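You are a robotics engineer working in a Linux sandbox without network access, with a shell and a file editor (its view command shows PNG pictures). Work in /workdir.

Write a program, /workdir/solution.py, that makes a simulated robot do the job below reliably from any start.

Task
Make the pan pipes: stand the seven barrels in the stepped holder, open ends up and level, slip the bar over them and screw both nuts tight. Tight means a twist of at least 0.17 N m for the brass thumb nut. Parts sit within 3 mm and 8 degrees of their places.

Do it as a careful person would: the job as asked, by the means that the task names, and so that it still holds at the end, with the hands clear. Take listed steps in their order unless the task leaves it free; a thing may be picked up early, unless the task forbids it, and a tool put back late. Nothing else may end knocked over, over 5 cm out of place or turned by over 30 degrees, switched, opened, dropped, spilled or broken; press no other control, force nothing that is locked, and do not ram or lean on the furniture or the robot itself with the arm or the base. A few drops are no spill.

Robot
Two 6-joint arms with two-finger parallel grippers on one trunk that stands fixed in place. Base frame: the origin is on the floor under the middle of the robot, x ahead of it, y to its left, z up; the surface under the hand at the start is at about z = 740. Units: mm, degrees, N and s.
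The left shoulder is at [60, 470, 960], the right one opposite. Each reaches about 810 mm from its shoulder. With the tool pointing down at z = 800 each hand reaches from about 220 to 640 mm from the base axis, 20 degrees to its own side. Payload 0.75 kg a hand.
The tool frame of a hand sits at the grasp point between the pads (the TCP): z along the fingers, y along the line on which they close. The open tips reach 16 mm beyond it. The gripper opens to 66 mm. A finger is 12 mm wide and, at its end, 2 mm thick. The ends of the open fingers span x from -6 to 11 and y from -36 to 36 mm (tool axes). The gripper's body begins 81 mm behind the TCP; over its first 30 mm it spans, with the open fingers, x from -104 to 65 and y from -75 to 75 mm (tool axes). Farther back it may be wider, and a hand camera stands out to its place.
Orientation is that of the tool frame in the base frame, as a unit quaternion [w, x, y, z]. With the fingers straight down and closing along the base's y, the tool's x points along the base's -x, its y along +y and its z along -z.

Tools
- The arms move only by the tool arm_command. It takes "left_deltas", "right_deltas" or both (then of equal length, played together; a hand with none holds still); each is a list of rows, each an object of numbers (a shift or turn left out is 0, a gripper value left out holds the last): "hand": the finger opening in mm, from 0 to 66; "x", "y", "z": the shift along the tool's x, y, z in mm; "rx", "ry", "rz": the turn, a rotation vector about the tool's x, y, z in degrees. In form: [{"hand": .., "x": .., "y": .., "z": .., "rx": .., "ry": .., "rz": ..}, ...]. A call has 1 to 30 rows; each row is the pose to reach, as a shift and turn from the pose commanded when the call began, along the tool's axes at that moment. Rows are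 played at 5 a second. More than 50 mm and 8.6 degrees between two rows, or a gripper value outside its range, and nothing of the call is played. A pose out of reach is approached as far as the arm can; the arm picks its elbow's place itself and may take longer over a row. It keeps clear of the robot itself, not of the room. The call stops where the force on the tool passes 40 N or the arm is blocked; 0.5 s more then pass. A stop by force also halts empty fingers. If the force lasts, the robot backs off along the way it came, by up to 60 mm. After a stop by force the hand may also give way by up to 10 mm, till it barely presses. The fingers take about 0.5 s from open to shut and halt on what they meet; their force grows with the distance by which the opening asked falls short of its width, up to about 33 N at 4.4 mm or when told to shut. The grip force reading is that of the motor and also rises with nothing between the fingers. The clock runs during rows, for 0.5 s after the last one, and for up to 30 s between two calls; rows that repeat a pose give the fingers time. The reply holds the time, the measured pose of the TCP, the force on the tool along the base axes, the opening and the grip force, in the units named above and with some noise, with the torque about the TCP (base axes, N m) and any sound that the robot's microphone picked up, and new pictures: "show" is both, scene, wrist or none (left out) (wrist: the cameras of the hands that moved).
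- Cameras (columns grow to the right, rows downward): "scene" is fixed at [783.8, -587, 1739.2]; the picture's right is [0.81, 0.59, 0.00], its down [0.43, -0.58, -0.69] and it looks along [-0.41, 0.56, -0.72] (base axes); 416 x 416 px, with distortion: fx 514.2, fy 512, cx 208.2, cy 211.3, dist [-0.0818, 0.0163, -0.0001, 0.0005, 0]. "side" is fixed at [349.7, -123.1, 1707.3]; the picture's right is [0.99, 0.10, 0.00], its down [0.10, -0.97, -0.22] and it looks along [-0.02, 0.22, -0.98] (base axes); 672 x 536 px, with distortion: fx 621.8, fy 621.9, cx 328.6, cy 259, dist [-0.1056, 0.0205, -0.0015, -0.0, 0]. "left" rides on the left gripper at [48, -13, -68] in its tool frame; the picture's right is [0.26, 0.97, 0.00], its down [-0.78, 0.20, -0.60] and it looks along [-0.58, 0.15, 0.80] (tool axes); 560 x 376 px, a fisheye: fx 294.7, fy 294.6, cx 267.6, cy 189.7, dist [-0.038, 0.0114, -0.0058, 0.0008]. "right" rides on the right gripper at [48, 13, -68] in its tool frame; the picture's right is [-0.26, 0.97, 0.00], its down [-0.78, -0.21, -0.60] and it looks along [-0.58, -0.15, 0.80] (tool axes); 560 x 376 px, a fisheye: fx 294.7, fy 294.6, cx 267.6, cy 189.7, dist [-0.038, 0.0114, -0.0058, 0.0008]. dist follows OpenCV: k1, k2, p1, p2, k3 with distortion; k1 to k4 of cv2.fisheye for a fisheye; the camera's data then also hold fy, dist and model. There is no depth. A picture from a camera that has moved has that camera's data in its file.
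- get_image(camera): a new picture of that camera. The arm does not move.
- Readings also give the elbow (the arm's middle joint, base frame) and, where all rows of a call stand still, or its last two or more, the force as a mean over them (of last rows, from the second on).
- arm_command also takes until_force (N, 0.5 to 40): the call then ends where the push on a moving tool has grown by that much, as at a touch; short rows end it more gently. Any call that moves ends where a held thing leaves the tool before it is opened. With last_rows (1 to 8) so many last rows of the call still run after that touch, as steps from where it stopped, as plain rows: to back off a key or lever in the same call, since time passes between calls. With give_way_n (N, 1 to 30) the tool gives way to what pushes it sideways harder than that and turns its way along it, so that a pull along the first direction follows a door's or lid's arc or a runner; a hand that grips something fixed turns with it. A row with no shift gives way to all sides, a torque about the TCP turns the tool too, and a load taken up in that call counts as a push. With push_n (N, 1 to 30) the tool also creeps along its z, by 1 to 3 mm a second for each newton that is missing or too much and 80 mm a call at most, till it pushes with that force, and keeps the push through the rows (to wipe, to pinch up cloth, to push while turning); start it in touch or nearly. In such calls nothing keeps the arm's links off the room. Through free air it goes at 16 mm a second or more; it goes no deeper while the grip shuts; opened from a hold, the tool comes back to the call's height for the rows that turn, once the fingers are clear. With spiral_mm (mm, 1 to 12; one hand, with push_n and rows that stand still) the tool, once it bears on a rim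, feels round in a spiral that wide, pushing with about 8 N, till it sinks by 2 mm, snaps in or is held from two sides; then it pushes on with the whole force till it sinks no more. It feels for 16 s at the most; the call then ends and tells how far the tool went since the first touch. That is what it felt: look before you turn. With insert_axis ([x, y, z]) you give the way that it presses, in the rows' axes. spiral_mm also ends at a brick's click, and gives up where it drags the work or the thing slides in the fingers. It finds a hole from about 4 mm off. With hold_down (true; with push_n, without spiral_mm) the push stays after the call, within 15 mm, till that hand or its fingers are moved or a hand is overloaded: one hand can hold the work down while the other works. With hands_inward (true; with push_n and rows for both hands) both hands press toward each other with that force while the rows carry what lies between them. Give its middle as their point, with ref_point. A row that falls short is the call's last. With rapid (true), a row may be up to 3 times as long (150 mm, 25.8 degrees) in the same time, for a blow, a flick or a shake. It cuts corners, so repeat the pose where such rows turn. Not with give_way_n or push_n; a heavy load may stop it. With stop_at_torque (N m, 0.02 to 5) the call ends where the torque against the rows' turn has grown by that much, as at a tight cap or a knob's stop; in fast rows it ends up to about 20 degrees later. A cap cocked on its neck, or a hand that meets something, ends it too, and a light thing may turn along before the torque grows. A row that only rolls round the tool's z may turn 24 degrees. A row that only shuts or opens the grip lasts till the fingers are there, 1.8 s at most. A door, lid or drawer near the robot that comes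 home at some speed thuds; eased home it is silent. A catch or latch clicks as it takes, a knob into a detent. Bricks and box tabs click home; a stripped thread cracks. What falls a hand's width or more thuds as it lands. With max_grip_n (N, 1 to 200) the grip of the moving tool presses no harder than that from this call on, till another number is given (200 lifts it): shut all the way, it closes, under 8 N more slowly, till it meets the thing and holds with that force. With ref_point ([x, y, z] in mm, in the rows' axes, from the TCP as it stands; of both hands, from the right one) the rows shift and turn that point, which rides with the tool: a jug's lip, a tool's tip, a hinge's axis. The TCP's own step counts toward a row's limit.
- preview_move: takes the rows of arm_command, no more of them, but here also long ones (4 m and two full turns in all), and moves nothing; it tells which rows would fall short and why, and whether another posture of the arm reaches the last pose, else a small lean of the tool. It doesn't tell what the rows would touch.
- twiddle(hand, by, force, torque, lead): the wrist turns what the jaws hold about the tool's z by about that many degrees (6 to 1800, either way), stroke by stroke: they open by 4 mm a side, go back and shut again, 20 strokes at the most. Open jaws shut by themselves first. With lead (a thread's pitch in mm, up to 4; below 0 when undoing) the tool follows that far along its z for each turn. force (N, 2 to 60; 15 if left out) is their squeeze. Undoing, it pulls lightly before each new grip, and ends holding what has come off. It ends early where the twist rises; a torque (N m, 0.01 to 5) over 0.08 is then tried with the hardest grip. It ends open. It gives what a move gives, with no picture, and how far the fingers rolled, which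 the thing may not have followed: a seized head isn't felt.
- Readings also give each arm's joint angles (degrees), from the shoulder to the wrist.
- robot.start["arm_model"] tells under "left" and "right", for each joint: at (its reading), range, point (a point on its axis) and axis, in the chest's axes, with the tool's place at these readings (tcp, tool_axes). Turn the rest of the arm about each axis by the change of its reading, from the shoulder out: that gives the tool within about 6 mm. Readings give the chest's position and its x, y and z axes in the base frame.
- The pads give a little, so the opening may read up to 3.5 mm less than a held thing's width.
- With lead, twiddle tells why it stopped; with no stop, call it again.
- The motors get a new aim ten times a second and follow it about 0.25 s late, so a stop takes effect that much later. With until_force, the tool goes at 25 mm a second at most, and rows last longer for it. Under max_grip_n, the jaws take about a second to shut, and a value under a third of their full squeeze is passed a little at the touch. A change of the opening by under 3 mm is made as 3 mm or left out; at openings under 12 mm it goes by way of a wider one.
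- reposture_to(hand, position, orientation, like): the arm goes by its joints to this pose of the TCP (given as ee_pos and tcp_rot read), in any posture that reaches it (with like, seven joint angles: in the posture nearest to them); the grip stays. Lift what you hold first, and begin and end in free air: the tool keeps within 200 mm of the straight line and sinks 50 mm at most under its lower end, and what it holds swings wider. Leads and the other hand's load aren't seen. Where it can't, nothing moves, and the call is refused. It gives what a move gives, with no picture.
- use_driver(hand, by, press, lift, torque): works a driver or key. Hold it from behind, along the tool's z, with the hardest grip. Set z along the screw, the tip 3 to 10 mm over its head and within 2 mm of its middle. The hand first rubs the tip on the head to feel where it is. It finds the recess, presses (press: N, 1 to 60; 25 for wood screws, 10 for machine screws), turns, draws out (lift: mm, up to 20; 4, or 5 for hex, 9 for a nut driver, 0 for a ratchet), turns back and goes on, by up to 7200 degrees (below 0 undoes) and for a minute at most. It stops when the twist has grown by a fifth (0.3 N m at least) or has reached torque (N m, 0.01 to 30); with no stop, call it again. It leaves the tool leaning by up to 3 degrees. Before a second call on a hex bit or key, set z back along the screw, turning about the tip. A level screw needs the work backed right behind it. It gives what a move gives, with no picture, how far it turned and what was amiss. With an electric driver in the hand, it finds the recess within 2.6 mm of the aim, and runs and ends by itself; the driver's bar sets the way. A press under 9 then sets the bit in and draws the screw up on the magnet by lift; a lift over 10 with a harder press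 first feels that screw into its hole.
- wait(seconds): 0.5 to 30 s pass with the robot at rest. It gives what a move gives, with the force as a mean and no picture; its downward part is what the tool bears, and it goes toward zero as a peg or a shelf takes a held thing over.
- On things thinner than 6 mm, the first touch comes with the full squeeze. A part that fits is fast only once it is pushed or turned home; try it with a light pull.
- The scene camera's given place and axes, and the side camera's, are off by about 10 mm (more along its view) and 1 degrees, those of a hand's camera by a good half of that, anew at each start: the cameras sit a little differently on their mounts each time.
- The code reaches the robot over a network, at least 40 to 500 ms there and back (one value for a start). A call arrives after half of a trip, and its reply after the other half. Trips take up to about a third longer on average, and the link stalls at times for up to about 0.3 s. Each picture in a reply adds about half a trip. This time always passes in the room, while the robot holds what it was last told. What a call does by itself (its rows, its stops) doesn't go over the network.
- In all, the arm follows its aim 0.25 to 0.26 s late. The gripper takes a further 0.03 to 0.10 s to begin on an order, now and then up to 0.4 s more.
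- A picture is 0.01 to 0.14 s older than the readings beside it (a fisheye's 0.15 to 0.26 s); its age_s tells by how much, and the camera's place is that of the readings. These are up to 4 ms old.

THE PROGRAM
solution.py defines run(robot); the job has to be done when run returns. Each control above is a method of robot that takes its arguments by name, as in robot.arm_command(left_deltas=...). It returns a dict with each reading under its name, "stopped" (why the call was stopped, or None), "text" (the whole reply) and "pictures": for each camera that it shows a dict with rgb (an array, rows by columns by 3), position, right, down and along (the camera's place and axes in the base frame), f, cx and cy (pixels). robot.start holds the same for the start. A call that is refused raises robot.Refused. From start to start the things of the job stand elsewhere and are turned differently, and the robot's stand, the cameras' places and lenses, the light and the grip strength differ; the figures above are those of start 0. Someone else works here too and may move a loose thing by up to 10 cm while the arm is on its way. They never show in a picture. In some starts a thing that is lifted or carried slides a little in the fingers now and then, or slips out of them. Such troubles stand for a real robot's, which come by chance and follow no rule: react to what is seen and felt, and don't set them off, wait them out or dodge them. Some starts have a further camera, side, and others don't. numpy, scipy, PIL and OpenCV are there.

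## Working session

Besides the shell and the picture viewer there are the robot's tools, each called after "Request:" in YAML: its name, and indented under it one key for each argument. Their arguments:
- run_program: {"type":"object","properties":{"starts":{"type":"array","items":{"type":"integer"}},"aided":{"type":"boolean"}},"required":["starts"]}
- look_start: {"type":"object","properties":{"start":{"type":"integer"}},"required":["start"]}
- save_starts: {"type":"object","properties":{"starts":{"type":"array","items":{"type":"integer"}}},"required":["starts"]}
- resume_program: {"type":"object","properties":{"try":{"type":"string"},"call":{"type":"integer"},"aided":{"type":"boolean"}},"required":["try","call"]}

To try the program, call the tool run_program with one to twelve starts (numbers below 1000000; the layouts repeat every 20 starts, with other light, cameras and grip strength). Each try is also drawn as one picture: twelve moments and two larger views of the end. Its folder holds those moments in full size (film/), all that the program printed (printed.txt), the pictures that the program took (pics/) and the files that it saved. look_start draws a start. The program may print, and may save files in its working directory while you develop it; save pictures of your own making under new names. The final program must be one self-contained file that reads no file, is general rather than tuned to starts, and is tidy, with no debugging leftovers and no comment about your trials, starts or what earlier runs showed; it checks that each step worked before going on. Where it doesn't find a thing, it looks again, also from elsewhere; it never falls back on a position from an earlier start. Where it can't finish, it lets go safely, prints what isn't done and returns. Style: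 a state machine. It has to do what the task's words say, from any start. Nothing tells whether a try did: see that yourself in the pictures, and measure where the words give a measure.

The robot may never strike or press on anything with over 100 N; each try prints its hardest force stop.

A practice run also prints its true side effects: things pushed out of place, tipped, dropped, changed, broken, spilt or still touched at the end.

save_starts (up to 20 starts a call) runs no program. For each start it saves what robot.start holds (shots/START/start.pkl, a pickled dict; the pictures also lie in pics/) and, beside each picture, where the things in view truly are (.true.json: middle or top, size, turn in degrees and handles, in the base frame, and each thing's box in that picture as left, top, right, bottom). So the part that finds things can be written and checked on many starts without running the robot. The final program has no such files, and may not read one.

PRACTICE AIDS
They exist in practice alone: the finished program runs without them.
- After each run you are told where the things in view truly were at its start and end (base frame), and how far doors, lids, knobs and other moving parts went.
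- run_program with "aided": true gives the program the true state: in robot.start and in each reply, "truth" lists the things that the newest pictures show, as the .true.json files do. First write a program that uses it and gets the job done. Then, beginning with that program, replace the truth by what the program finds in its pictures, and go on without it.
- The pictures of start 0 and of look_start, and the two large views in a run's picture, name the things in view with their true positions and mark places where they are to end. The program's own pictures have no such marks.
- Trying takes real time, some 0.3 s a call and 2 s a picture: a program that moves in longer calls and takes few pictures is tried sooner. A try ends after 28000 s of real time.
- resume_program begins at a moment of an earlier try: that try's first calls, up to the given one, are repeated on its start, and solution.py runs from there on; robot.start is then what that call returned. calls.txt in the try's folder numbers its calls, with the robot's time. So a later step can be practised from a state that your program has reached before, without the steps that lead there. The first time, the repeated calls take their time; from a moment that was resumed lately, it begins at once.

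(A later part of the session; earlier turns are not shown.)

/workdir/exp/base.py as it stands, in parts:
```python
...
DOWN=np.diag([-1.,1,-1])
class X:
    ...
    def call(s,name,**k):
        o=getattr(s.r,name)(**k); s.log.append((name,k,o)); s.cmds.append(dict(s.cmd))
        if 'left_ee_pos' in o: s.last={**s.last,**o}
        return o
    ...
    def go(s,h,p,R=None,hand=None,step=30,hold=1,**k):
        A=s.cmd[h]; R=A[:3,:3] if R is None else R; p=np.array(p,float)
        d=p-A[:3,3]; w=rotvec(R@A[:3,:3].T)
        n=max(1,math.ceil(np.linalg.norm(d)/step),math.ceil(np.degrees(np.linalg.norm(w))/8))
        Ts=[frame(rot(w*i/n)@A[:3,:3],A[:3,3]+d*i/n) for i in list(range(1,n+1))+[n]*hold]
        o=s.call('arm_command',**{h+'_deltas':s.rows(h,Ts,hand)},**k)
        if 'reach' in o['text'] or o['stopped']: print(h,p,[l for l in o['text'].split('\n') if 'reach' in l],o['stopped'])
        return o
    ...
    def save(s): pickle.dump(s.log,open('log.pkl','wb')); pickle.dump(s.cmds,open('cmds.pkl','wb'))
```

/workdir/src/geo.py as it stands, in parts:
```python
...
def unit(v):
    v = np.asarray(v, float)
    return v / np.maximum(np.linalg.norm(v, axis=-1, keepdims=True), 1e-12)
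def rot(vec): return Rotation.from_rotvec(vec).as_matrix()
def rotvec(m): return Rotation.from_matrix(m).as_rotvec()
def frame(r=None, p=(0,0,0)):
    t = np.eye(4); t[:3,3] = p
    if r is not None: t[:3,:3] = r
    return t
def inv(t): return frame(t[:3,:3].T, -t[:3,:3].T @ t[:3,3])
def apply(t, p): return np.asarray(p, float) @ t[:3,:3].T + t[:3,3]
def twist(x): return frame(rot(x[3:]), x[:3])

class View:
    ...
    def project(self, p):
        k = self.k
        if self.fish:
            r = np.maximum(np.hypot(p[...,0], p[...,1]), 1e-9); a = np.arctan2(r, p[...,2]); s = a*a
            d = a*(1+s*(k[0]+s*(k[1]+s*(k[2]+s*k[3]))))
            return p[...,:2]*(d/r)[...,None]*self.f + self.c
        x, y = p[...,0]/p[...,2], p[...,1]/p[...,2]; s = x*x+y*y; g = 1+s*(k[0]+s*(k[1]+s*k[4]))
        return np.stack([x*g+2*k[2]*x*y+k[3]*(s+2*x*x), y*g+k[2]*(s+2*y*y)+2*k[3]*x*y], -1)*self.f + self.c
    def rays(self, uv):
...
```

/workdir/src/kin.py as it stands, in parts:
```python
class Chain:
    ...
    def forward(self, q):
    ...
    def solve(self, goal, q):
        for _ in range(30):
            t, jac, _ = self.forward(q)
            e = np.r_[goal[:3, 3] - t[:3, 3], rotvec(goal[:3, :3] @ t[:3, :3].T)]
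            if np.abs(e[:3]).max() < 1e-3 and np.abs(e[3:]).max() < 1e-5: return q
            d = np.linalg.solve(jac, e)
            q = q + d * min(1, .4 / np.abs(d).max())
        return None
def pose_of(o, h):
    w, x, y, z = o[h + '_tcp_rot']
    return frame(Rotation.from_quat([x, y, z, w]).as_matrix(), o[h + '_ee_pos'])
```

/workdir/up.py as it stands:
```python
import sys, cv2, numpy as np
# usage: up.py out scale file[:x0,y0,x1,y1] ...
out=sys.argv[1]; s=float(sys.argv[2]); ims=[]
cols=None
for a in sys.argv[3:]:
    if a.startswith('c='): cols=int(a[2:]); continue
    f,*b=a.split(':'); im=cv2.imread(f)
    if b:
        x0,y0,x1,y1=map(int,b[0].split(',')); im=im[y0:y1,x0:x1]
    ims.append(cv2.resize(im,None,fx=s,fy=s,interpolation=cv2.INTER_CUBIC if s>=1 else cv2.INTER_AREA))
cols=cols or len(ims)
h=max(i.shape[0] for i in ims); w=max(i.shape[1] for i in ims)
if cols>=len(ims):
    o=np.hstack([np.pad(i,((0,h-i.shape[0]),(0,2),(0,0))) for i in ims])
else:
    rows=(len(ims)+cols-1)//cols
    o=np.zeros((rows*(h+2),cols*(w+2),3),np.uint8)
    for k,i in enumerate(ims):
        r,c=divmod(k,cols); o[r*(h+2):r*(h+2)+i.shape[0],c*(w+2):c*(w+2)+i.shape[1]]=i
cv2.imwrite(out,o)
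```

```bash
cd /workdir; cat > exp/k1.py <<'E'
exec(open('src/geo.py').read()); exec(open('src/kin.py').read())
import pickle,sys
np.set_printoptions(suppress=True,precision=2,linewidth=200)
for d,hs in (('runs/003_start5',['left']),('runs/003_start6',['right'])):
  L=pickle.load(open(d+'/log.pkl','rb')); C=pickle.load(open(d+'/cmds.pkl','rb'))
  print(open(d+'/printed.txt').read()[:600])
  for h in hs:
    c=Chain(L[0][2]['arm_model'][h],np.array([0,0,960.]))
    idx=[i for i,(n,k,o) in enumerate(L) if h+'_deltas' in k and len(k[h+'_deltas'])==1]
    q0=None
    for i in [idx[0]-1]+idx:
        o=L[i][2]; q=c.solve(pose_of(o,h),np.radians(o[h+'_joint angles'])[c.used]); qc=c.solve(C[i][h],q)
        if q0 is None: q0=qc
        J=c.forward(q)[1]; tau=J.T@np.r_[np.array(o[h+'_force'])/1000,o[h+'_moment']]
        print(round(float(np.degrees(qc-q0)[0]),1),np.degrees(q-q0),np.degrees(qc-q),tau)
E
python3 exp/k1.py
```

```text
0.0 [-0.3  -0.08  0.08  0.09  0.25 -0.53] [ 0.3   0.08 -0.08 -0.09 -0.25  0.53] [ 0.35  1.1   2.61  0.16  1.98 -0.08]
-0.0 [-0.27 -0.16  0.22  0.01  0.11 -0.5 ] [ 0.27  0.16 -0.22 -0.01 -0.11  0.5 ] [-0.6   0.82  2.41 -0.19  1.93 -0.05]
0.3 [-0.17 -0.09  0.12  0.09  0.21 -0.17] [ 0.47  0.39 -0.42  0.21  0.09  0.47] [-0.08  0.16  1.38 -0.03  1.34 -0.09]
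0.6 [ 0.25  0.87 -1.02  0.29  1.03  0.25] [ 0.35 -0.27  0.42  0.31 -0.43  0.35] [-0.44  0.53  1.78 -0.27  1.56 -0.08]
0.9 [ 0.45  0.92 -1.06  0.62  0.99  0.56] [ 0.45 -0.02  0.16  0.28 -0.09  0.34] [-0.23 -0.61  0.31 -0.16  0.7  -0.08]
1.2 [ 0.72  1.34 -1.46  1.14  1.42  0.84] [ 0.48 -0.14  0.26  0.06 -0.22  0.36] [ 0.05  0.72  2.06 -0.09  1.69 -0.09]
1.5 [ 1.2   1.33 -1.53  1.15  1.5   1.33] [ 0.3   0.17  0.03  0.35 -0.    0.17] [ 0.14  0.3   0.78 -0.05  0.66 -0.08]
1.8 [ 1.6   1.83 -2.06  1.29  2.07  1.73] [ 0.2  -0.03  0.26  0.51 -0.27  0.07] [-0.06  0.64  1.65 -0.09  1.35 -0.07]
2.1 [ 1.65  2.15 -2.38  1.98  2.5   1.8 ] [ 0.45 -0.05  0.28  0.12 -0.4   0.3 ] [-0.81  1.41  2.65 -0.43  1.92 -0.02]
2.4 [ 2.01  2.2  -2.42  1.98  2.32  2.15] [0.39 0.2  0.02 0.42 0.08 0.25] [-0.28 -0.53 -0.34 -0.17 -0.01 -0.09]
2.1 [ 1.99  2.24 -2.47  2.07  2.4   2.14] [ 0.11 -0.14  0.37  0.03 -0.3  -0.04] [-0.09 -0.13  0.64 -0.06  0.72  0.03]
1.8 [ 1.99  2.28 -2.53  1.74  2.45  2.14] [-0.19 -0.48  0.73  0.06 -0.65 -0.34] [ 0.3  -0.22  0.19  0.17  0.34  0.05]
1.5 [ 1.87  2.35 -2.42  1.3   1.91  1.89] [-0.37 -0.85  0.92  0.2  -0.41 -0.39] [ 0.15 -0.87 -1.43  0.17 -0.94  0.08]
1.2 [ 1.48  2.24 -1.78  1.19  1.32  1.37] [-0.28 -1.04  0.58  0.01 -0.12 -0.17] [ 0.59 -0.43 -1.75  0.27 -1.53  0.03]
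0.9 [ 1.04  2.3  -1.72  1.27  1.28  0.92] [-0.14 -1.4   0.82 -0.37 -0.38 -0.02] [ 0.35  0.18 -1.1   0.2  -1.31  0.05]
0.6 [ 0.92  2.45 -2.01  0.45  1.48  0.8 ] [-0.32 -1.85  1.41  0.15 -0.88 -0.2 ] [-0.1   0.3  -0.88  0.06 -1.13  0.09]
0.3 [ 0.58  2.03 -1.42  0.19  1.08  0.58] [-0.28 -1.73  1.12  0.11 -0.78 -0.28] [ 0.18  0.21 -1.47  0.15 -1.67  0.07]
-0.0 [ 0.19  1.89 -1.43  0.    1.08  0.08] [-0.19 -1.89  1.43 -0.   -1.08 -0.08] [ 0.12  0.18 -1.26  0.13 -1.44  0.09]
-0.3 [ 0.12  1.4  -0.75 -0.52  0.26  0.02] [-0.42 -1.7   1.05  0.22 -0.56 -0.32] [ 0.1  -0.75 -2.63  0.12 -2.24  0.08]
-0.6 [-0.25  1.48 -0.92 -0.52  0.36 -0.36] [-0.35 -2.08  1.52 -0.08 -0.96 -0.24] [-0.03 -0.44 -2.16  0.11 -1.96  0.1 ]
-0.9 [-0.71  0.88 -0.2  -0.79 -0.16 -0.82] [-0.19 -1.78  1.1  -0.11 -0.74 -0.08] [ 0.1  -0.54 -2.56  0.09 -2.25  0.06]
-1.2 [-1.02  0.56 -0.01 -0.97 -0.35 -1.12] [-0.18 -1.76  1.22 -0.23 -0.85 -0.08] [ 0.55 -0.17 -2.23  0.25 -2.14  0.08]
-1.5 [-1.4   0.28  0.39 -1.14 -0.8  -1.5 ] [-0.1  -1.78  1.11 -0.36 -0.7  -0.  ] [ 0.2  -0.2  -2.32  0.16 -2.2   0.09]
-1.8 [-1.53 -0.01  0.69 -1.87 -1.04 -1.72] [-0.27 -1.79  1.11  0.07 -0.76 -0.08] [ 0.81  0.07 -2.25  0.35 -2.27  0.06]
-2.1 [-1.87 -0.35  0.99 -1.88 -1.34 -2.05] [-0.23 -1.75  1.11 -0.22 -0.76 -0.05] [-0.01 -0.49 -1.83  0.08 -1.55  0.05]
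-2.4 [-2.08 -0.88  1.59 -2.21 -2.06 -2.36] [-0.32 -1.52  0.81 -0.19 -0.34 -0.04] [ 0.27 -0.71 -2.55  0.15 -2.12  0.06]
-2.1 [-2.09 -0.98  1.75 -2.21 -2.12 -2.37] [-0.01 -1.12  0.35  0.11  0.02  0.27] [ 0.08  0.4  -0.91  0.   -1.11 -0.05]
-1.8 [-2.11 -0.91  1.27 -2.12 -1.31 -2.29] [ 0.31 -0.89  0.53  0.32 -0.49  0.49] [-0.11  0.53  0.27 -0.07 -0.   -0.04]
-1.5 [-1.99 -1.    1.41 -1.56 -1.44 -2.19] [ 0.49 -0.5   0.09  0.06 -0.06  0.69] [-0.51  0.04 -0.11 -0.27 -0.11 -0.06]
-1.2 [-1.59 -0.8   0.8  -1.48 -0.94 -1.8 ] [ 0.39 -0.4   0.4   0.28 -0.26  0.6 ] [-0.23  0.98  1.61 -0.15  1.02 -0.11]
-0.9 [-1.28 -0.84  0.47 -1.16 -0.57 -1.5 ] [ 0.38 -0.06  0.43  0.26 -0.33  0.6 ] [ 0.13  1.08  2.44 -0.02  1.81 -0.09]
-0.6 [-1.03 -0.4   0.01 -0.66 -0.08 -1.14] [ 0.43 -0.2   0.59  0.06 -0.52  0.54] [ 0.11  1.37  2.5  -0.01  1.71 -0.08]
-0.3 [-0.54 -0.47  0.13 -0.6  -0.36 -0.77] [0.24 0.17 0.17 0.3  0.06 0.47] [-0.06 -0.6   0.01 -0.08  0.4  -0.06]
0.0 [-0.24 -0.12  0.03 -0.49  0.12 -0.35] [ 0.24  0.12 -0.03  0.49 -0.12  0.35] [-0.1   1.11  2.44 -0.09  1.79 -0.05]

0.0 [-0.04  0.14 -0.46  0.25  0.55 -0.5 ] [ 0.04 -0.14  0.46 -0.25 -0.55  0.5 ] [-0.65  1.14  2.77 -0.23  2.13 -0.1 ]
0.0 [-0.04  0.18 -0.54  0.25  0.59 -0.5 ] [ 0.04 -0.18  0.54 -0.25 -0.59  0.5 ] [ 0.17  1.18  2.53  0.07  1.87 -0.08]
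0.3 [ 0.12  0.27 -0.67  0.17  0.56  0.  ] [ 0.18  0.03  0.37  0.13 -0.26  0.3 ] [-0.23  0.16  1.21 -0.09  1.12 -0.05]
0.6 [ 0.28  0.51 -0.76  0.61  0.94  0.05] [ 0.32  0.09  0.16 -0.01 -0.34  0.55] [-0.38  1.28  2.71 -0.23  2.02 -0.07]
0.9 [ 0.7   0.65 -0.93  0.7   1.05  0.48] [ 0.2   0.25  0.03  0.2  -0.15  0.42] [-0.07  0.16  1.53 -0.12  1.53 -0.12]
1.2 [ 0.85  1.17 -1.41  1.06  1.46  0.63] [ 0.35  0.03  0.21  0.14 -0.26  0.57] [ 0.1   1.21  2.91 -0.04  2.27 -0.05]
1.5 [ 1.19  1.29 -1.38  1.41  1.61  0.86] [ 0.31  0.21 -0.12  0.09 -0.11  0.64] [-0.    1.35  2.98 -0.11  2.27 -0.05]
1.8 [ 1.67  1.44 -1.65  1.48  1.48  1.33] [ 0.13  0.36 -0.15  0.32  0.32  0.47] [ 0.42 -0.83 -0.83  0.09 -0.34 -0.1 ]
2.1 [ 1.83  1.95 -2.08  1.9   2.32  2.09] [ 0.27  0.15 -0.02  0.2  -0.22  0.01] [-0.11  1.32  2.9  -0.14  2.23 -0.05]
2.4 [ 2.18  2.67 -3.22  2.26  3.02  2.24] [ 0.22 -0.27  0.82  0.14 -0.62  0.16] [-0.05 -0.68 -0.6   0.02 -0.18 -0.07]
2.1 [ 2.13  2.54 -2.96  2.09  2.74  2.29] [-0.03 -0.44  0.86  0.01 -0.64 -0.19] [-0.13 -0.13 -0.46 -0.01 -0.37  0.  ]
1.8 [ 2.01  2.49 -2.77  1.9   2.47  2.04] [-0.21 -0.69  0.97 -0.1  -0.67 -0.24] [ 0.2  -0.84 -1.5   0.15 -1.04  0.07]
1.5 [ 1.84  2.46 -1.98  1.57  1.74  1.97] [-0.34 -0.96  0.48 -0.07 -0.24 -0.47] [-0.2  -0.02 -1.13  0.02 -1.17  0.09]
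1.2 [ 1.51  2.57 -1.72  1.31  1.32  1.74] [-0.31 -1.37  0.52 -0.11 -0.12 -0.54] [ 0.37 -0.67 -2.73  0.23 -2.41  0.07]
0.9 [ 1.14  2.33 -1.33  0.98  1.2   1.36] [-0.24 -1.43  0.43 -0.08 -0.3  -0.46] [ 0.09  0.59 -0.95  0.12 -1.32  0.09]
0.6 [ 0.88  2.27 -1.69  0.6   1.17  0.76] [-0.28 -1.67  1.09 -0.   -0.57 -0.16] [ 0.47 -1.15 -3.02  0.26 -2.44  0.04]
0.3 [ 0.65  1.86 -1.33  0.34  0.98  0.53] [-0.35 -1.56  1.03 -0.04 -0.68 -0.23] [ 0.88 -0.91 -3.    0.36 -2.54  0.07]
-0.0 [ 0.22  1.17 -0.25  0.29 -0.05  0.21] [-0.22 -1.17  0.25 -0.29  0.05 -0.21] [ 0.43 -0.31 -2.46  0.26 -2.29  0.07]
-0.3 [-0.07  1.14 -0.24 -0.03 -0.01  0.04] [-0.23 -1.44  0.54 -0.27 -0.29 -0.34] [-0.1   0.17 -1.46  0.02 -1.56  0.03]
-0.6 [-0.45  0.81 -0.07 -0.22 -0.16 -0.33] [-0.15 -1.41  0.67 -0.38 -0.44 -0.27] [ 0.38 -0.81 -2.8   0.23 -2.37  0.1 ]
-0.9 [-0.84  0.46  0.3  -0.4  -0.66 -0.71] [-0.06 -1.36  0.6  -0.5  -0.24 -0.19] [-0.57 -1.05 -3.25 -0.13 -2.65  0.08]
-1.2 [-0.89  0.33  0.39 -1.06 -0.76 -0.76] [-0.31 -1.53  0.81 -0.14 -0.44 -0.44] [ 0.63 -0.81 -2.78  0.26 -2.32  0.05]
-1.5 [-1.33  0.12  0.62 -1.3  -0.86 -1.07] [-0.17 -1.62  0.88 -0.2  -0.64 -0.43] [ 0.12  0.17 -1.79  0.1  -1.88  0.08]
-1.8 [-1.71 -0.5   1.26 -1.32 -1.55 -1.45] [-0.09 -1.3   0.54 -0.48 -0.25 -0.35] [ 0.27 -0.42 -2.47  0.14 -2.19  0.06]
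-2.1 [-1.84 -0.7   1.45 -1.88 -1.77 -2.02] [-0.26 -1.4   0.65 -0.22 -0.33 -0.08] [ 0.04 -0.49 -2.74  0.05 -2.42  0.09]
-2.4 [-2.29 -1.11  1.74 -1.88 -1.98 -2.46] [-0.11 -1.29  0.66 -0.52 -0.42  0.06] [ 0.15 -0.55 -2.57  0.14 -2.24  0.11]
-2.1 [-2.26 -1.09  1.76 -1.96 -2.1  -2.43] [ 0.16 -1.01  0.34 -0.14 -0.    0.33] [ 0.63 -0.05 -1.84  0.24 -1.76 -0.02]
-1.8 [-2.17 -1.12  1.96 -1.88 -2.03 -2.34] [ 0.37 -0.68 -0.16  0.08  0.23  0.54] [-0.45 -0.19 -1.01 -0.25 -0.95 -0.05]
-1.5 [-1.72 -1.1   1.92 -1.64 -1.92 -2.01] [ 0.22 -0.4  -0.42  0.14  0.42  0.51] [-0.14  0.37 -0.42 -0.15 -0.61 -0.07]
-1.2 [-1.58 -1.1   1.67 -1.07 -1.11 -1.9 ] [ 0.38 -0.1  -0.47 -0.13 -0.09  0.7 ] [-0.03  1.39  2.24 -0.08  1.43 -0.09]
-0.9 [-1.11 -1.11  1.48 -1.07 -0.9  -1.44] [ 0.21  0.21 -0.58  0.17  0.    0.54] [ 0.04  1.    2.26 -0.02  1.65 -0.07]
-0.6 [-0.93 -1.01  1.2  -0.67 -0.81 -0.8 ] [ 0.33  0.41 -0.6   0.07  0.21  0.2 ] [ 0.08  1.01  2.09 -0.03  1.55 -0.1 ]
-0.3 [-0.62 -0.54  0.57 -0.25 -0.26 -0.51] [ 0.32  0.24 -0.27 -0.05 -0.04  0.21] [-0.44  1.08  2.79 -0.23  2.16 -0.08]
-0.0 [-0.24 -0.48  0.47 -0.17 -0.15 -0.12] [ 0.24  0.48 -0.47  0.17  0.15  0.12] [-0.    1.    2.27 -0.06  1.71 -0.08]
```

```bash
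cd /workdir; cat > exp/e3.py <<'E'
def run(robot):
    x=X(robot)
    try:
        h='left'
        x.go('right',[330,-330,1050],DOWN)
        x.go(h,[400,100,900],DOWN)
        def show(tag):
            o=x.last; T=pose_of(o,h); C=x.cmd[h]
            print(tag,o['time_s'],T[:3,3]-C[:3,3],np.degrees(rotvec(T[:3,:3]@C[:3,:3].T)),o[h+'_joint angles'],o[h+'_force'])
        show('go')
        for i in range(8): x.call('wait',seconds=.5); show('wait')
        for i in range(8): x.go(h,x.cmd[h][:3,3],hold=0); show('hold')
        for i in range(4): x.go(h,x.cmd[h][:3,3],hold=0,show='wrist'); show('holdp')
        for i in range(4): x.call('get_image',camera='left')
        for i in range(16): x.go(h,x.cmd[h][:3,3]+[.5,0,0],hold=0); show('x+.5')
        for i in range(16): x.go(h,x.cmd[h][:3,3]+[0,0,-1],hold=0); show('z-1')
    finally:
        x.save()
E
cat src/geo.py src/kin.py exp/base.py exp/e3.py > solution.py
```

```text
(no output)
```

Request:
run_program:
  starts: [5]

```text
start 5: the program ran to its end; ended at 51 s after 58 calls; force stops 0; side effects: none; picture: runs/004_start5/film.png
truly, at the start (base frame, mm): red felt pen barrel middle [408.0, 205.0, 806.0], turned -90.0 degrees; orange felt pen barrel middle [348.0, -145.0, 800.0], turned -90.0 degrees; yellow felt pen barrel middle [408.0, -115.0, 794.0], turned -90.0 degrees; green felt pen barrel middle [408.0, 265.0, 792.0], turned -90.0 degrees; blue felt pen barrel middle [288.0, 175.0, 788.0], turned -90.0 degrees; purple felt pen barrel middle [348.0, 235.0, 784.0], turned -90.0 degrees; pink felt pen barrel middle [408.0, -175.0, 780.0], turned -90.0 degrees; slotted brown bar middle [298.0, 25.0, 763.0], turned -90.0 degrees; brass thumb nut middle [291.0, 245.0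, 758.0], turned -12.0 degrees; brass thumb nut middle [308.0, -203.0, 758.0], turned 36.0 degrees; stepped pipe holder middle [393.0, 45.0, 806.0], turned -90.0 degrees; pan pipes kit board middle [348.0, 45.0, 758.0], turned -90.0 degrees
truly, at the end (base frame, mm): red felt pen barrel middle [408.0, 205.0, 806.0], turned -90.0 degrees; orange felt pen barrel middle [348.0, -145.0, 800.0], turned -90.0 degrees; yellow felt pen barrel middle [408.0, -115.0, 794.0], turned -90.0 degrees; green felt pen barrel middle [408.0, 265.0, 792.0], turned -90.0 degrees; blue felt pen barrel middle [288.0, 175.0, 788.0], turned -90.0 degrees; purple felt pen barrel middle [348.0, 235.0, 784.0], turned -90.0 degrees; pink felt pen barrel middle [408.0, -175.0, 780.0], turned -90.0 degrees; slotted brown bar middle [298.0, 25.0, 763.0], turned -90.0 degrees; brass thumb nut middle [291.0, 245.0, 758.0], turned -12.0 degrees; brass thumb nut middle [308.0, -203.0, 758.0], turned 36.0 degrees; stepped pipe holder middle [393.0, 45.0, 806.0], turned -90.0 degrees; pan pipes kit board middle [348.0, 45.0, 758.0], turned -90.0 degrees; orange t-shirt middle [644.0, -444.0, 776.0], its own corners (two of the hem, then the upper outer ends) [[648.0, -523.0, 745.0], [640.0, -451.0, 745.0], [742.0, -395.0, 745.0], [567.0, -499.0, 745.0]], the middle of its top edge [667.0, -360.0, 749.0], 20% lying open; white washing tub middle [653.0, -447.0, 780.0], turned 0.0 degrees
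 0.11 -0.  ] [47.2, 33.6, 0.0, 71.1, -0.1, 75.6, 47.2] [-6.2, 6.4, 0.0]
x+.5 32.8 [-1.7 -0.6  1.5] [ 0.23  0.11 -0.  ] [47.2, 33.6, 0.0, 71.0, -0.1, 75.6, 47.2] [-5.3, 4.2, 0.3]
x+.5 33.6 [-2.  -0.8  1.6] [ 0.23  0.11 -0.  ] [47.2, 33.7, 0.0, 70.9, -0.1, 75.7, 47.2] [-6.4, 4.8, -0.3]
x+.5 34.4 [-2.1 -0.9  1.7] [ 0.23  0.11 -0.  ] [47.2, 33.8, 0.0, 70.7, -0.1, 75.8, 47.2] [-4.7, 4.8, -0.8]
x+.5 35.2 [-2.4 -1.   1.8] [ 0.23  0.11 -0.  ] [47.2, 33.8, 0.0, 70.6, -0.1, 75.9, 47.2] [-5.5, 5.5, -0.7]
x+.5 36.1 [-2.2 -0.7  1.6] [ 0.23  0.11 -0.  ] [47.1, 33.8, 0.0, 70.6, -0.1, 75.9, 47.1] [-4.3, 4.8, 0.3]
x+.5 36.9 [-2.5 -0.8  1.7] [ 0.23  0.11 -0.  ] [47.1, 33.9, 0.0, 70.5, -0.1, 75.9, 47.1] [-4.8, 4.7, 0.3]
x+.5 37.7 [-2.9 -0.8  1.7] [ 0.23  0.11 -0.  ] [47.1, 33.9, 0.0, 70.4, -0.1, 75.9, 47.1] [-6.2, 5.8, -0.3]
z-1 38.5 [-2.9 -0.7  2.2] [ 0.34  0.11 -0.  ] [47.1, 34.0, 0.0, 70.4, -0.1, 75.9, 47.1] [-5.1, 4.6, 0.2]
z-1 39.4 [-2.5 -0.8  1.5] [ 0.34  0.23 -0.  ] [47.0, 34.3, 0.0, 70.3, -0.1, 75.9, 47.0] [-5.0, 5.5, -0.4]
z-1 40.2 [-1.9 -1.3  2.3] [ 0.23  0.11 -0.  ] [47.0, 34.3, 0.0, 70.3, -0.1, 75.7, 47.0] [-3.0, 2.4, 0.7]
z-1 41.0 [-1.4 -1.7  3.2] [ 0.11 -0.   -0.  ] [47.0, 34.3, 0.0, 70.3, -0.1, 75.5, 47.0] [-1.9, 1.4, 0.5]
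z-1 41.8 [-1.4 -1.7  4.1] [ 0.11 -0.   -0.  ] [47.0, 34.3, 0.0, 70.3, -0.1, 75.5, 47.0] [-1.4, 1.2, 1.5]
z-1 42.6 [-0.9 -1.7  3.8] [ 0.23 -0.   -0.  ] [47.0, 34.5, 0.0, 70.3, -0.1, 75.4, 47.0] [-3.0, 1.5, 1.6]
z-1 43.5 [-0.5 -2.2  3.8] [ 0.11 -0.   -0.  ] [47.0, 34.6, 0.0, 70.3, -0.1, 75.2, 47.0] [-2.2, 2.0, 0.4]
z-1 44.3 [ 0.  -2.8  4.8] [-0.11 -0.23 -0.  ] [47.0, 34.6, 0.0, 70.3, -0.1, 75.0, 47.0] [0.7, -0.7, 1.8]
z-1 45.1 [-0.1 -2.5  4.3] [-0.11 -0.23 -0.  ] [47.0, 34.6, 0.0, 70.5, -0.1, 74.7, 47.0] [-0.5, -1.3, 1.7]
z-1 45.9 [ 0.1 -2.2  4.1] [-0.   -0.11 -0.  ] [47.0, 34.7, 0.0, 70.5, -0.1, 74.7, 47.0] [-0.8, 0.7, 1.2]
z-1 46.8 [ 0.2 -2.6  4.1] [-0.11 -0.23 -0.  ] [47.0, 34.7, 0.0, 70.6, -0.1, 74.5, 47.0] [0.2, -0.9, 2.0]
z-1 47.6 [ 0.1 -2.3  4.4] [-0.11 -0.23 -0.  ] [47.0, 34.8, 0.0, 70.7, -0.1, 74.4, 47.0] [-0.8, 1.5, 2.0]
z-1 48.4 [ 0.3 -2.4  4.3] [-0.11 -0.23 -0.  ] [46.9, 34.9, 0.0, 70.7, -0.1, 74.3, 47.0] [-0.5, 0.3, 2.0]
z-1 49.2 [ 0.4 -2.5  4.5] [-0.11 -0.23 -0.  ] [46.9, 34.9, 0.0, 70.8, -0.1, 74.0, 46.9] [0.2, -1.4, 2.5]
z-1 50.0 [ 0.5 -2.5  5. ] [-0.23 -0.34 -0.  ] [46.9, 34.9, 0.0, 70.9, -0.1, 73.9, 46.9] [-0.3, -0.2, 2.1]
z-1 50.9 [ 0.5 -2.4  5.8] [-0.23 -0.34  0.11] [46.9, 35.0, 0.0, 70.9, -0.1, 73.8, 46.9] [0.0, 0.2, 2.2]
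```

```bash
cd /workdir; head -28 runs/004_start5/printed.txt
```

```text
go 4.8 [1.6 2.9 0.5] [ 0.34  0.34 -0.  ] [47.1, 33.1, 0.0, 72.1, -0.1, 75.3, 47.1] [-5.1, 5.3, 0.3]
wait 5.9 [1.7 2.7 0.5] [ 0.34  0.23 -0.  ] [47.1, 33.1, 0.0, 72.1, -0.1, 75.3, 47.1] [-4.3, 4.6, 0.2]
wait 7.1 [1.7 2.6 0.5] [ 0.34  0.23 -0.  ] [47.1, 33.2, 0.0, 72.1, -0.1, 75.3, 47.1] [-4.4, 5.7, 0.4]
wait 8.2 [1.8 2.4 0.5] [ 0.34  0.23 -0.  ] [47.1, 33.2, 0.0, 72.0, -0.1, 75.3, 47.1] [-3.7, 5.1, -0.1]
wait 9.3 [1.8 2.1 0.2] [ 0.34  0.23 -0.  ] [47.1, 33.2, 0.0, 72.0, -0.1, 75.3, 47.1] [-4.2, 4.9, 0.1]
wait 10.4 [1.9 2.  0.3] [ 0.34  0.23 -0.  ] [47.1, 33.2, 0.0, 72.0, -0.1, 75.3, 47.1] [-4.1, 4.6, 0.0]
wait 11.5 [1.9 1.8 0.3] [ 0.34  0.23 -0.  ] [47.1, 33.2, 0.0, 71.9, -0.1, 75.2, 47.1] [-3.1, 4.0, 0.8]
wait 12.6 [1.9 1.7 0.3] [ 0.34  0.23 -0.  ] [47.2, 33.2, 0.0, 71.9, -0.1, 75.2, 47.1] [-3.0, 3.7, 1.7]
wait 13.7 [2.1 1.3 0.2] [ 0.34  0.23 -0.  ] [47.2, 33.2, 0.0, 71.9, -0.1, 75.2, 47.1] [-2.8, 3.9, -0.3]
hold 14.6 [2.1 1.3 0.2] [ 0.34  0.23 -0.  ] [47.2, 33.3, 0.0, 71.9, -0.1, 75.2, 47.1] [-3.3, 4.1, 0.3]
hold 15.4 [2.1 1.2 0.2] [ 0.34  0.11 -0.  ] [47.2, 33.3, 0.0, 71.8, -0.1, 75.2, 47.1] [-3.0, 3.8, 0.2]
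hold 16.2 [2.1 1.1 0.2] [ 0.34  0.11 -0.  ] [47.2, 33.3, 0.0, 71.8, -0.1, 75.2, 47.2] [-3.0, 4.1, 1.5]
hold 17.0 [2.1 1.  0.2] [ 0.34  0.11 -0.  ] [47.2, 33.3, 0.0, 71.8, -0.1, 75.2, 47.2] [-2.2, 3.3, 0.3]
hold 17.9 [2.1 0.9 0.1] [ 0.34  0.11 -0.  ] [47.2, 33.3, 0.0, 71.8, -0.1, 75.2, 47.2] [-2.4, 3.3, 0.8]
hold 18.7 [2.1 0.9 0.1] [ 0.34  0.11 -0.  ] [47.2, 33.3, 0.0, 71.8, -0.1, 75.2, 47.2] [-2.5, 2.9, 0.6]
hold 19.5 [2.1 0.8 0.1] [ 0.34  0.11 -0.  ] [47.2, 33.3, 0.0, 71.8, -0.1, 75.2, 47.2] [-2.8, 3.9, 0.0]
hold 20.3 [2.  0.8 0.3] [ 0.34  0.11 -0.  ] [47.2, 33.3, 0.0, 71.8, -0.1, 75.2, 47.2] [-1.3, 3.2, 0.2]
holdp 21.1 [2.  0.8 0.3] [ 0.34  0.11 -0.  ] [47.2, 33.3, 0.0, 71.8, -0.1, 75.2, 47.2] [-1.9, 3.0, 0.7]
holdp 22.0 [2.  0.7 0.3] [ 0.34  0.11 -0.  ] [47.2, 33.3, 0.0, 71.7, -0.1, 75.2, 47.2] [-2.3, 2.8, 0.1]
holdp 22.9 [2.  0.6 0.2] [ 0.34  0.11 -0.  ] [47.2, 33.3, 0.0, 71.7, -0.1, 75.2, 47.2] [-2.6, 2.4, -0.9]
holdp 23.8 [2.  0.6 0.2] [ 0.23  0.11 -0.  ] [47.2, 33.3, 0.0, 71.7, -0.1, 75.2, 47.2] [-1.9, 2.7, 0.5]
x+.5 25.4 [1.5 0.5 0.2] [ 0.23  0.11 -0.  ] [47.2, 33.4, 0.0, 71.7, -0.1, 75.2, 47.2] [-1.7, 1.5, 0.8]
x+.5 26.2 [0.9 0.6 0.2] [ 0.34  0.23 -0.  ] [47.2, 33.4, 0.0, 71.7, -0.1, 75.3, 47.2] [-5.4, 5.2, -1.1]
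x+.5 27.0 [0.4 0.5 0.2] [ 0.34  0.23 -0.  ] [47.2, 33.4, 0.0, 71.7, -0.1, 75.3, 47.2] [-4.5, 6.3, 0.3]
x+.5 27.8 [0.  0.4 0.4] [ 0.34  0.11 -0.  ] [47.2, 33.4, 0.0, 71.6, -0.1, 75.4, 47.2] [-4.6, 5.7, 0.0]
x+.5 28.7 [-0.4  0.3  0.6] [ 0.34  0.11 -0.  ] [47.2, 33.4, 0.0, 71.5, -0.1, 75.4, 47.2] [-4.1, 5.9, 0.1]
x+.5 29.5 [-0.7  0.2  1.1] [ 0.34  0.11 -0.  ] [47.2, 33.4, 0.0, 71.4, -0.1, 75.5, 47.2] [-4.3, 5.3, -0.8]
x+.5 30.3 [-1.1  0.1  1.2] [ 0.34  0.11 -0.  ] [47.2, 33.4, 0.0, 71.4, -0.1, 75.5, 47.2] [-3.1, 3.6, 0.2]
```

```bash
cd /workdir; cat > src/track.py <<'E'
PAINT = {'table': (190, 188, 150), 'board': (85, 115, 130), 'ply': (160, 152, 112), 'block': (130, 108, 76),
         'bar': (140, 112, 85), 'hole': (38, 34, 22), 'steel': (150, 155, 160), 'label': (205, 215, 212),
         'finger': (42, 46, 44), 'brass': (150, 128, 35), 'pink': (165, 100, 135), 'purple': (85, 42, 120),
         'blue': (30, 62, 150), 'green': (28, 110, 50), 'yellow': (150, 135, 25), 'orange': (160, 85, 28),
         'red': (135, 38, 34)}
PAINTS = list(PAINT)
SHADES = np.log(np.array(list(PAINT.values()), float) + 8)


class Solid:
    """A convex piece: a polyhedron given by its corners, or a cylinder along z."""

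    def __init__(self, paint, corners=None, centre=None, radius=0, half=0, traced=True):
        self.paint, self.traced = PAINTS.index(paint), traced
        self.round = corners is None
        if self.round:
            self.centre, self.radius, self.half = np.array(centre, float), radius, half
            self.reach = math.hypot(radius, half)
            return
        self.corners = np.array(corners, float)
        self.centre = self.corners.mean(0)
        self.reach = np.linalg.norm(self.corners - self.centre, axis=1).max()
        n = len(self.corners) // 2
        ring = [(i, (i + 1) % n) for i in range(n)]
        self.links = np.array(ring + [(a + n, b + n) for a, b in ring] + [(i, i + n) for i in range(n)])
        a, b, c = self.corners[np.array([(0, 1, 2), (n, n + 1, n + 2)] + [(i, j, j + n) for i, j in ring]).T]
        normals = unit(np.cross(b - a, c - a))
        self.normals = normals * np.sign(((a - self.centre) * normals).sum(1))[:, None]
        self.offsets = (a * self.normals).sum(1)

    def hit(self, eye, rays):
        """Distance at which each ray enters the solid; inf where it misses."""
        if self.round:
            o = eye - self.centre
            a = np.maximum((rays[:, :2] ** 2).sum(1), 1e-12)
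            b = rays[:, :2] @ o[:2]
            disc = b * b - a * (o[:2] @ o[:2] - self.radius ** 2)
            root = np.sqrt(np.maximum(disc, 0))
            caps = (np.array([-self.half, self.half]) - o[2]) / (rays[:, 2:] + 1e-12)
            near = np.maximum((-b - root) / a, caps.min(1))
            far = np.where(disc > 0, np.minimum((-b + root) / a, caps.max(1)), -np.inf)
        else:
            slope = rays @ self.normals.T + 1e-12
            at = (self.offsets - self.normals @ eye) / slope
            near, far = np.where(slope < 0, at, -np.inf).max(1), np.where(slope > 0, at, np.inf).min(1)
        return np.where((near < far) & (near > 0), near, np.inf)

    def outline(self, eye, pitch):
        """Points and directions along the solid's edges, about pitch radians apart as seen from eye."""
        step = max(pitch * np.linalg.norm(self.centre - eye), .5)
        points, tangents = [], []
        if self.round:
            n = max(8, int(2 * math.pi * self.radius / step))
            a = (np.arange(n) + .5) * 2 * math.pi / n
            ring = np.stack([np.cos(a), np.sin(a), 0 * a], 1)
            for z in ([self.half] if self.half < .1 else [self.half, -self.half]):
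                points.append(self.centre + ring * self.radius + [0, 0, z])
                tangents.append(np.cross([0, 0, 1.], ring))
            o = eye - self.centre
            ends = []
            if math.hypot(o[0], o[1]) > self.radius * 1.05 and self.half >= .1:
                for side in (-1, 1):
                    a = math.atan2(o[1], o[0]) + side * math.acos(self.radius / math.hypot(o[0], o[1]))
                    p = self.centre + self.radius * np.array([math.cos(a), math.sin(a), 0])
                    ends.append((p - [0, 0, self.half], p + [0, 0, self.half]))
        else:
            ends = self.corners[self.links]
        for a, b in ends:
            n = max(1, min(48, int(np.linalg.norm(b - a) / step)))
            points.append(a + ((np.arange(n) + .5) / n)[:, None] * (b - a))
            tangents.append(np.tile(unit(b - a), (n, 1)))
        return np.vstack(points), np.vstack(tangents)


def box(paint, xs, ys, zs, traced=True):
    ring = [(xs[0], ys[0]), (xs[1], ys[0]), (xs[1], ys[1]), (xs[0], ys[1])]
    return Solid(paint, [(x, y, z) for z in zs for x, y in ring], traced=traced)


def cylinder(paint, x, y, zs, radius, traced=True):
    return Solid(paint, centre=(x, y, (zs[0] + zs[1]) / 2), radius=radius, half=(zs[1] - zs[0]) / 2, traced=traced)


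def opening(x, y, z, radius, traced=True):
    return cylinder('hole', x, y, (z - .03, z + .03), radius, traced)


def cast(parts, rays):
    """Depth, paint and part index of the first thing on each camera ray. A part is (pose in the camera, solids)."""
    depth, paint, owner = np.full(len(rays), np.inf), np.zeros(len(rays), int), np.full(len(rays), -1)
    for index, (pose, solids) in enumerate(parts):
        eye, local = inv(pose)[:3, 3], rays @ pose[:3, :3]
        for solid in solids:
            way = solid.centre - eye
            gap = way @ way - solid.reach ** 2
            near = np.flatnonzero(local @ way > math.sqrt(gap)) if gap > 0 else np.arange(len(rays))
            if len(near):
                at = solid.hit(eye, local[near])
                first = at < depth[near]
                near = near[first]
                depth[near], paint[near], owner[near] = at[first], solid.paint, index
    return depth, paint, owner


def sample(image, uv):
    flat = uv.reshape(len(uv), -1, 2).astype(np.float32)
    values = cv2.remap(image, flat[..., 0], flat[..., 1], cv2.INTER_LINEAR, borderMode=cv2.BORDER_REPLICATE)
    return values.reshape(uv.shape[:-1] + image.shape[2:])


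class Edges:
    """Visible edge points of some parts, with the colour step to be expected across each."""

    def __init__(self, view, parts, wanted, pitch=.016):
        points, tangents, owners, pieces = [], [], [], []
        for index in wanted:
            pose, solids = parts[index]
            for number, solid in enumerate(solids):
                if solid.traced:
                    p, t = solid.outline(inv(pose)[:3, 3], pitch)
                    points.append(apply(pose, p))
                    tangents.append(t @ pose[:3, :3].T)
                    owners.append(np.full(len(p), index))
                    pieces.append(np.full(len(p), number))
        self.point, tangent = np.vstack(points), np.vstack(tangents)
        self.owner, self.piece = np.concatenate(owners), np.concatenate(pieces)
        self.pixel = view.project(self.point)
        along = unit(view.project(self.point + tangent * .1) - self.pixel)
        self.normal = along[:, ::-1] * [1, -1]
        self.keep(view.sees(self.point))
        self.keep(cast(parts, unit(self.point))[0] > np.linalg.norm(self.point, axis=1) - .6)
        across = self.pixel[:, None] + self.normal[:, None] * np.array([-3, -.6, .6, 3])[:, None]
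        _, paint, owner = (a.reshape(-1, 4) for a in cast(parts, view.rays(across.reshape(-1, 2))))
        self.paints = paint[:, 1:3]
        step = SHADES[paint[:, 1]] - SHADES[paint[:, 2]]
        dark = np.isin(self.paints, [PAINTS.index('hole'), PAINTS.index('finger')]).any(1)
        self.weights = unit(step - np.where(dark, 0, .85)[:, None] * step.mean(1, keepdims=True))
        self.contrast = (step * self.weights).sum(1)
        clean = (paint[:, 0] == paint[:, 1]) & (paint[:, 2] == paint[:, 3])
        own = (owner[:, 1:3] == self.owner[:, None]).any(1)
        self.keep(clean & own & (self.contrast > .2) & (paint != PAINTS.index('steel')).all(1))

    def keep(self, which):
        for name, values in vars(self).items():
            setattr(self, name, values[which])

    def search(self, view, reach):
        """Offset along each normal of the matching step in the picture, and whether there is one."""
        if not len(self.point):
            return np.zeros(0), np.zeros(0, bool)
        steps = np.arange(-reach - 3, reach + 3.01, .5)
        line = self.pixel[:, None] + self.normal[:, None] * steps[:, None]
        side = self.normal[:, None, ::-1] * [1.3, -1.3]
        colours = sum(sample(view.rgb, line + k * side) for k in (-1, 0, 1)) / 3
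        shade = (np.log(colours + 8) * self.weights[:, None]).sum(2)
        drop = (shade[:, 3:-9] - shade[:, 9:-3]) / self.contrast[:, None]
        rows = np.arange(len(drop))
        best = (np.minimum(drop, 1 + .1 * drop) * np.exp(-.5 * (steps[6:-6] / (reach * 1.2)) ** 2)).argmax(1)
        found = (drop[rows, best] > .25) & (best > 0) & (best < drop.shape[1] - 1)
        near = colours[rows[:, None], best[:, None] + np.arange(13)]
        mix = (near * (near[:, :2].sum(1) - near[:, -2:].sum(1))[:, None]).sum(2)
        slope = mix[:, :-2] - mix[:, 2:]
        slope = np.maximum(slope - .4 * slope.max(1, keepdims=True), 0) + 1e-9
        return steps[best + 6] + slope @ np.arange(-2.5, 2.6, .5) / slope.sum(1), found

    def slopes(self, view):
        """How each point's offset along its normal changes as the point moves in the camera's frame."""
        moved = view.project(self.point[:, None] + np.eye(3) * .01) - self.pixel[:, None]
        return (moved * self.normal[:, None]).sum(2) / .01
E
cat >> src/geo.py <<'E'
    def sees(self, p):
        uv = self.project(p); size = np.array(self.rgb.shape[1::-1])
        return (p[..., 2] > 5) & (uv > 5).all(-1) & (uv < size - 6).all(-1) & (np.arccos(unit(p)[..., 2]) < (.98 if self.fish else .8))
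E
cat > exp/model.py <<'E'
import sys; sys.path.insert(0,'/workdir/src')
for f in ('geo','kin','track'): exec(open(f'/workdir/src/{f}.py').read())
import pickle
np.set_printoptions(suppress=True,precision=2,linewidth=200)
BAR={'pink':(58,60,-220),'purple':(65,0,190),'blue':(73,-60,130),'green':(82,60,220),'yellow':(87,60,-160),'orange':(98,0,-190),'red':(110,60,160)}
P0=dict(bx=110,by=260,bz=11,sock=13,sockz=27,sockr=7,ebx=25,eby0=72,eby1=112,mbx=25,mby=12,blz=36,batx=20,baty=70,batw=4,barx=14,bary=100,barz=27,slotx=6.8,sloty=59,barh=88,barr=3.5,
  hx=13,hy=100,post=63,postz=104,pitch=18,hr=6.6,rad=6,rin=4.7,labx0=-106,labx1=-90,laby=55,
  **{f's{i}':157-v[0] for i,v in enumerate(BAR.values())},**{f'l{i}':v[0] for i,v in enumerate(BAR.values())},
  fa0=3,fa1=17,ft0=1,ft1=22,fb0=3,fb1=17)
def fingers(p,w):
    out=[]
    for s in (-1,1):
        c=[(x,s*(w/2+y),z) for z,a,t in ((16,p['fa0'],p['ft0']),(-30,p['fa1'],p['ft1'])) for x,y in ((-a,0),(a,0),(a,t),(-a,t))]
        out.append(Solid('finger',c))
    return out
def kit(p):
    S=[box('board',(-p['bx'],p['bx']),(-p['by'],p['by']),(p['bz']-.5,p['bz'])),box('table',(-p['bx']+.1,p['bx']-.1),(-p['by']+.1,p['by']-.1),(0,p['bz']-.5),False),box('label',(p['labx0'],p['labx1']),(-p['laby'],p['laby']),(p['bz'],p['bz']+.2))]
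    z=(p['bz'],p['blz'])
    for s in (-1,1):
        S.append(box('block',(45-p['ebx'],45+p['ebx']),(s*p['eby0'],s*p['eby1']),z))
        S.append(box('block',(-50-p['batx'],-50+p['batx']),(-20+s*p['baty']-p['batw'],-20+s*p['baty']+p['batw']),(11,19)))
        S.append(box('bar',(-50-p['barx'],-50+p['barx']),(-20+s*p['sloty'],-20+s*p['bary']),(19,p['barz'])))
        S.append(box('bar',(-50+s*p['slotx'],-50+s*p['barx']),(-20-p['sloty'],-20+p['sloty']),(19,p['barz'])))
        S.append(opening(-50,-20+s*p['barh'],p['barz'],p['barr']))
        S.append(box('ply',(45-p['hx'],45+p['hx']),(s*p['post'],s*p['hy']),(11,p['postz'])))
        S.append(cylinder('steel',45,s*88,(p['postz'],122),3,False))
    S.append(box('block',(45-p['mbx'],45+p['mbx']),(-p['mby'],p['mby']),z))
    for i,(n,(l,x,y)) in enumerate(BAR.items()):
        a=p['sock']; yy=(i-3)*p['pitch']; l=p[f'l{i}']
        S.append(box('block',(x-a,x+a),(y-a,y+a),(11,p['sockz'])))
        S.append(cylinder(n,x,y,(11,11+l),p['rad'])); S.append(opening(x,y,11+l,p['rin'],False))
        S.append(box('ply',(45-p['hx'],45+p['hx']),(yy-p['pitch']/2,yy+p['pitch']/2),(11,p[f's{i}'])))
        S.append(opening(45,yy,p[f's{i}'],p['hr']))
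    return S
def fmask(w):
    out=[]
    for s in (-1,1):
        out.append(Solid('steel',[(x,s*(w/2+y),z) for z,a,t in ((22,9,7),(-30,24,40),) for x,y in ((-a,-4),(a,-4),(a,t),(-a,t))],traced=False))
        out.append(Solid('steel',[(x,s*(w/2+y),z) for z,a,t in ((-18,22,50),(-75,32,55),) for x,y in ((-a,-4),(a,-4),(a,t),(-a,t))],traced=False))
    return out
def coarse(v,parts,idx=0,span=8):
    E=Edges(v,parts,[idx],.03); img=cv2.GaussianBlur(np.log(v.rgb+8),(0,0),2)
    g=np.radians(np.arange(-span,span+.1,1.)); R=np.array([(a,b,c) for a in g for b in g for c in g[::2]])
    best=[]
    for r in np.array_split(R,20):
        uv=v.project(np.einsum('rij,nj->rni',Rotation.from_rotvec(r).as_matrix(),E.point))
        d=((sample(img,uv-E.normal*4)-sample(img,uv+E.normal*4))*E.weights).sum(2)/E.contrast
        best.append(np.clip(d,-.6,.6).mean(1))
    return frame(rot(R[np.concatenate(best).argmax()]))@parts[idx][0]
def refine(v,parts,idx=0,reaches=(12,8,5,3,3)):
    parts=list(parts); T0=parts[idx][0]
    for reach in reaches:
        E=Edges(v,parts,[idx]); off,ok=E.search(v,reach); g=E.slopes(v)
        J=np.hstack([g,np.cross(E.point,g)])[ok]; r=off[ok]; x=np.zeros(6)
        for it in range(8):
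            e=r-J@x; s=max(reach*.6*.7**it,reach*.15,.5); w=1/(1+(e/s)**2)**2
            x=np.linalg.solve(J.T@(J*w[:,None])+np.diag([.01]*3+[100]*3),J.T@(w*r))
        parts[idx]=(twist(x)@parts[idx][0],parts[idx][1])
    return parts[idx][0],E,off,ok
def overlay(v,E,off,ok,s=3):
    im=cv2.resize(v.rgb[...,::-1].astype(np.uint8),None,fx=s,fy=s,interpolation=cv2.INTER_CUBIC)
    for p,n,o,k in zip(E.pixel,E.normal,off,ok):
        a=tuple(((p+.5)*s-.5).round().astype(int)); b=tuple(((p+n*o+.5)*s-.5).round().astype(int))
        if k: cv2.line(im,a,b,(0,255,255),1)
        cv2.circle(im,a,1,(0,255,0) if k and abs(o)<.8 else (0,0,255),-1)
    return im
E
cat > exp/ba0.py <<'E'
exec(open('exp/model.py').read())
import time
S=kit(P0); D=[]
for d in ('002_start0','003_start5','003_start6','003_start7'):
    L=pickle.load(open(f'runs/{d}/log.pkl','rb'))
    c=[t for t in L[0][2]['truth'] if 'board' in t['name']][0]['centre']; K=frame(None,[c[0],c[1],740])
    for i,(n,k,o) in enumerate(L):
        for h in ('left','right'):
            if h in o['pictures'] and not (abs(o[h+'_ee_pos'][1])>380):
                v=View(o['pictures'][h]); M=inv(v.given)@pose_of(o,h)
                parts=[(inv(v.given)@K,S),(M,fmask(o[h+'_grip_width']))]
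                t=time.time(); parts[0]=(coarse(v,parts),S); T,E,off,ok=refine(v,parts)
                C=K@inv(T); print(d,i,h,len(ok),round((ok&(abs(off)<1)).mean(),2),C[:3,3]-v.given[:3,3],np.degrees(rotvec(C[:3,:3]@v.given[:3,:3].T)),round(time.time()-t,1)) if d[-1]=='5' else 0
                D.append(dict(d=d,i=i,h=h,pic=o['pictures'][h],T=T,M=M,w=o[h+'_grip_width'],K=K,tcp=pose_of(o,h),q=o[h+'_joint angles'],score=(ok&(abs(off)<1)).mean()))
                cv2.imwrite(f'v/t_{d}_{i}_{h}.png',overlay(v,E,off,ok))
pickle.dump(D,open('exp/views.pkl','wb')); print(np.sort([d['score'] for d in D]))
E
python3 exp/ba0.py; python3 up.py v/a.png 1 v/t_002_start0_6_left.png
```

```text
003_start5 0 left 462 0.85 [ 1.03 -8.2  -1.56] [-0.54 -2.86  1.31] 0.2
003_start5 0 right 568 0.85 [ 2.6  -8.73  3.26] [-1.73  1.7  -2.  ] 0.3
003_start5 89 left 550 0.69 [-0.66 -8.66 -1.22] [-1.02 -2.7   0.94] 0.3
003_start5 92 left 364 0.66 [ -3.77 -11.24   1.2 ] [-1.55 -1.78  0.32] 0.2
003_start5 95 left 527 0.68 [-7.7  -9.23  0.6 ] [-0.49 -2.02  1.56] 0.3
003_start5 98 left 303 0.61 [ -8.05 -11.84   6.88] [-1.26 -1.19  0.61] 0.2
003_start5 101 left 639 0.71 [ -6.64 -10.2   -1.44] [-0.8  -2.45  1.02] 0.3
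003_start5 104 left 1037 0.73 [-2.29  0.34 -0.43] [-0.31 -2.34  1.53] 0.3
003_start5 107 left 683 0.5 [-3.31 -9.67 -1.56] [-1.56 -2.81  0.67] 0.3
003_start5 110 left 686 0.7 [ -7.62 -10.52  -1.31] [-1.2  -1.92  0.75] 0.3
003_start5 113 left 578 0.57 [ -3.66 -11.24  -2.4 ] [-1.1  -2.3   0.61] 0.2
003_start5 116 left 597 0.72 [-6.03 -6.    1.16] [ 0.46 -2.02  1.31] 0.2
003_start5 119 left 377 0.65 [-2.71 -9.98  5.27] [-2.47 -1.25 -0.9 ] 0.2
003_start5 124 right 483 0.66 [  2.85 -10.98   3.23] [-1.14  2.   -2.39] 0.2
003_start5 127 right 265 0.75 [  6.96 -10.37   1.74] [-0.78  1.83 -2.73] 0.1
003_start5 130 right 483 0.68 [ 9.84 -4.37  2.32] [-0.72  2.19 -2.08] 0.2
003_start5 133 right 580 0.55 [  6.65 -10.42   4.39] [-1.52  1.68 -2.82] 0.2
003_start5 136 right 564 0.75 [ 7.66 -3.86  3.  ] [-0.5   1.76 -2.57] 0.2
[0.23 0.31 0.33 0.42 0.47 0.5  0.52 0.55 0.57 0.57 0.57 0.61 0.63 0.65 0.65 0.66 0.66 0.66 0.66 0.66 0.67 0.67 0.67 0.67 0.68 0.68 0.68 0.68 0.68 0.69 0.69 0.69 0.7  0.7  0.7  0.7  0.71 0.71 0.71
 0.71 0.71 0.71 0.72 0.72 0.72 0.72 0.72 0.72 0.73 0.73 0.73 0.73 0.73 0.74 0.74 0.75 0.75 0.75 0.75 0.75 0.75 0.75 0.76 0.76 0.77 0.77 0.78 0.8  0.81 0.81 0.82 0.82 0.82 0.82 0.85 0.85 0.85 0.86
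 0.87 0.87 0.89 0.92]
```

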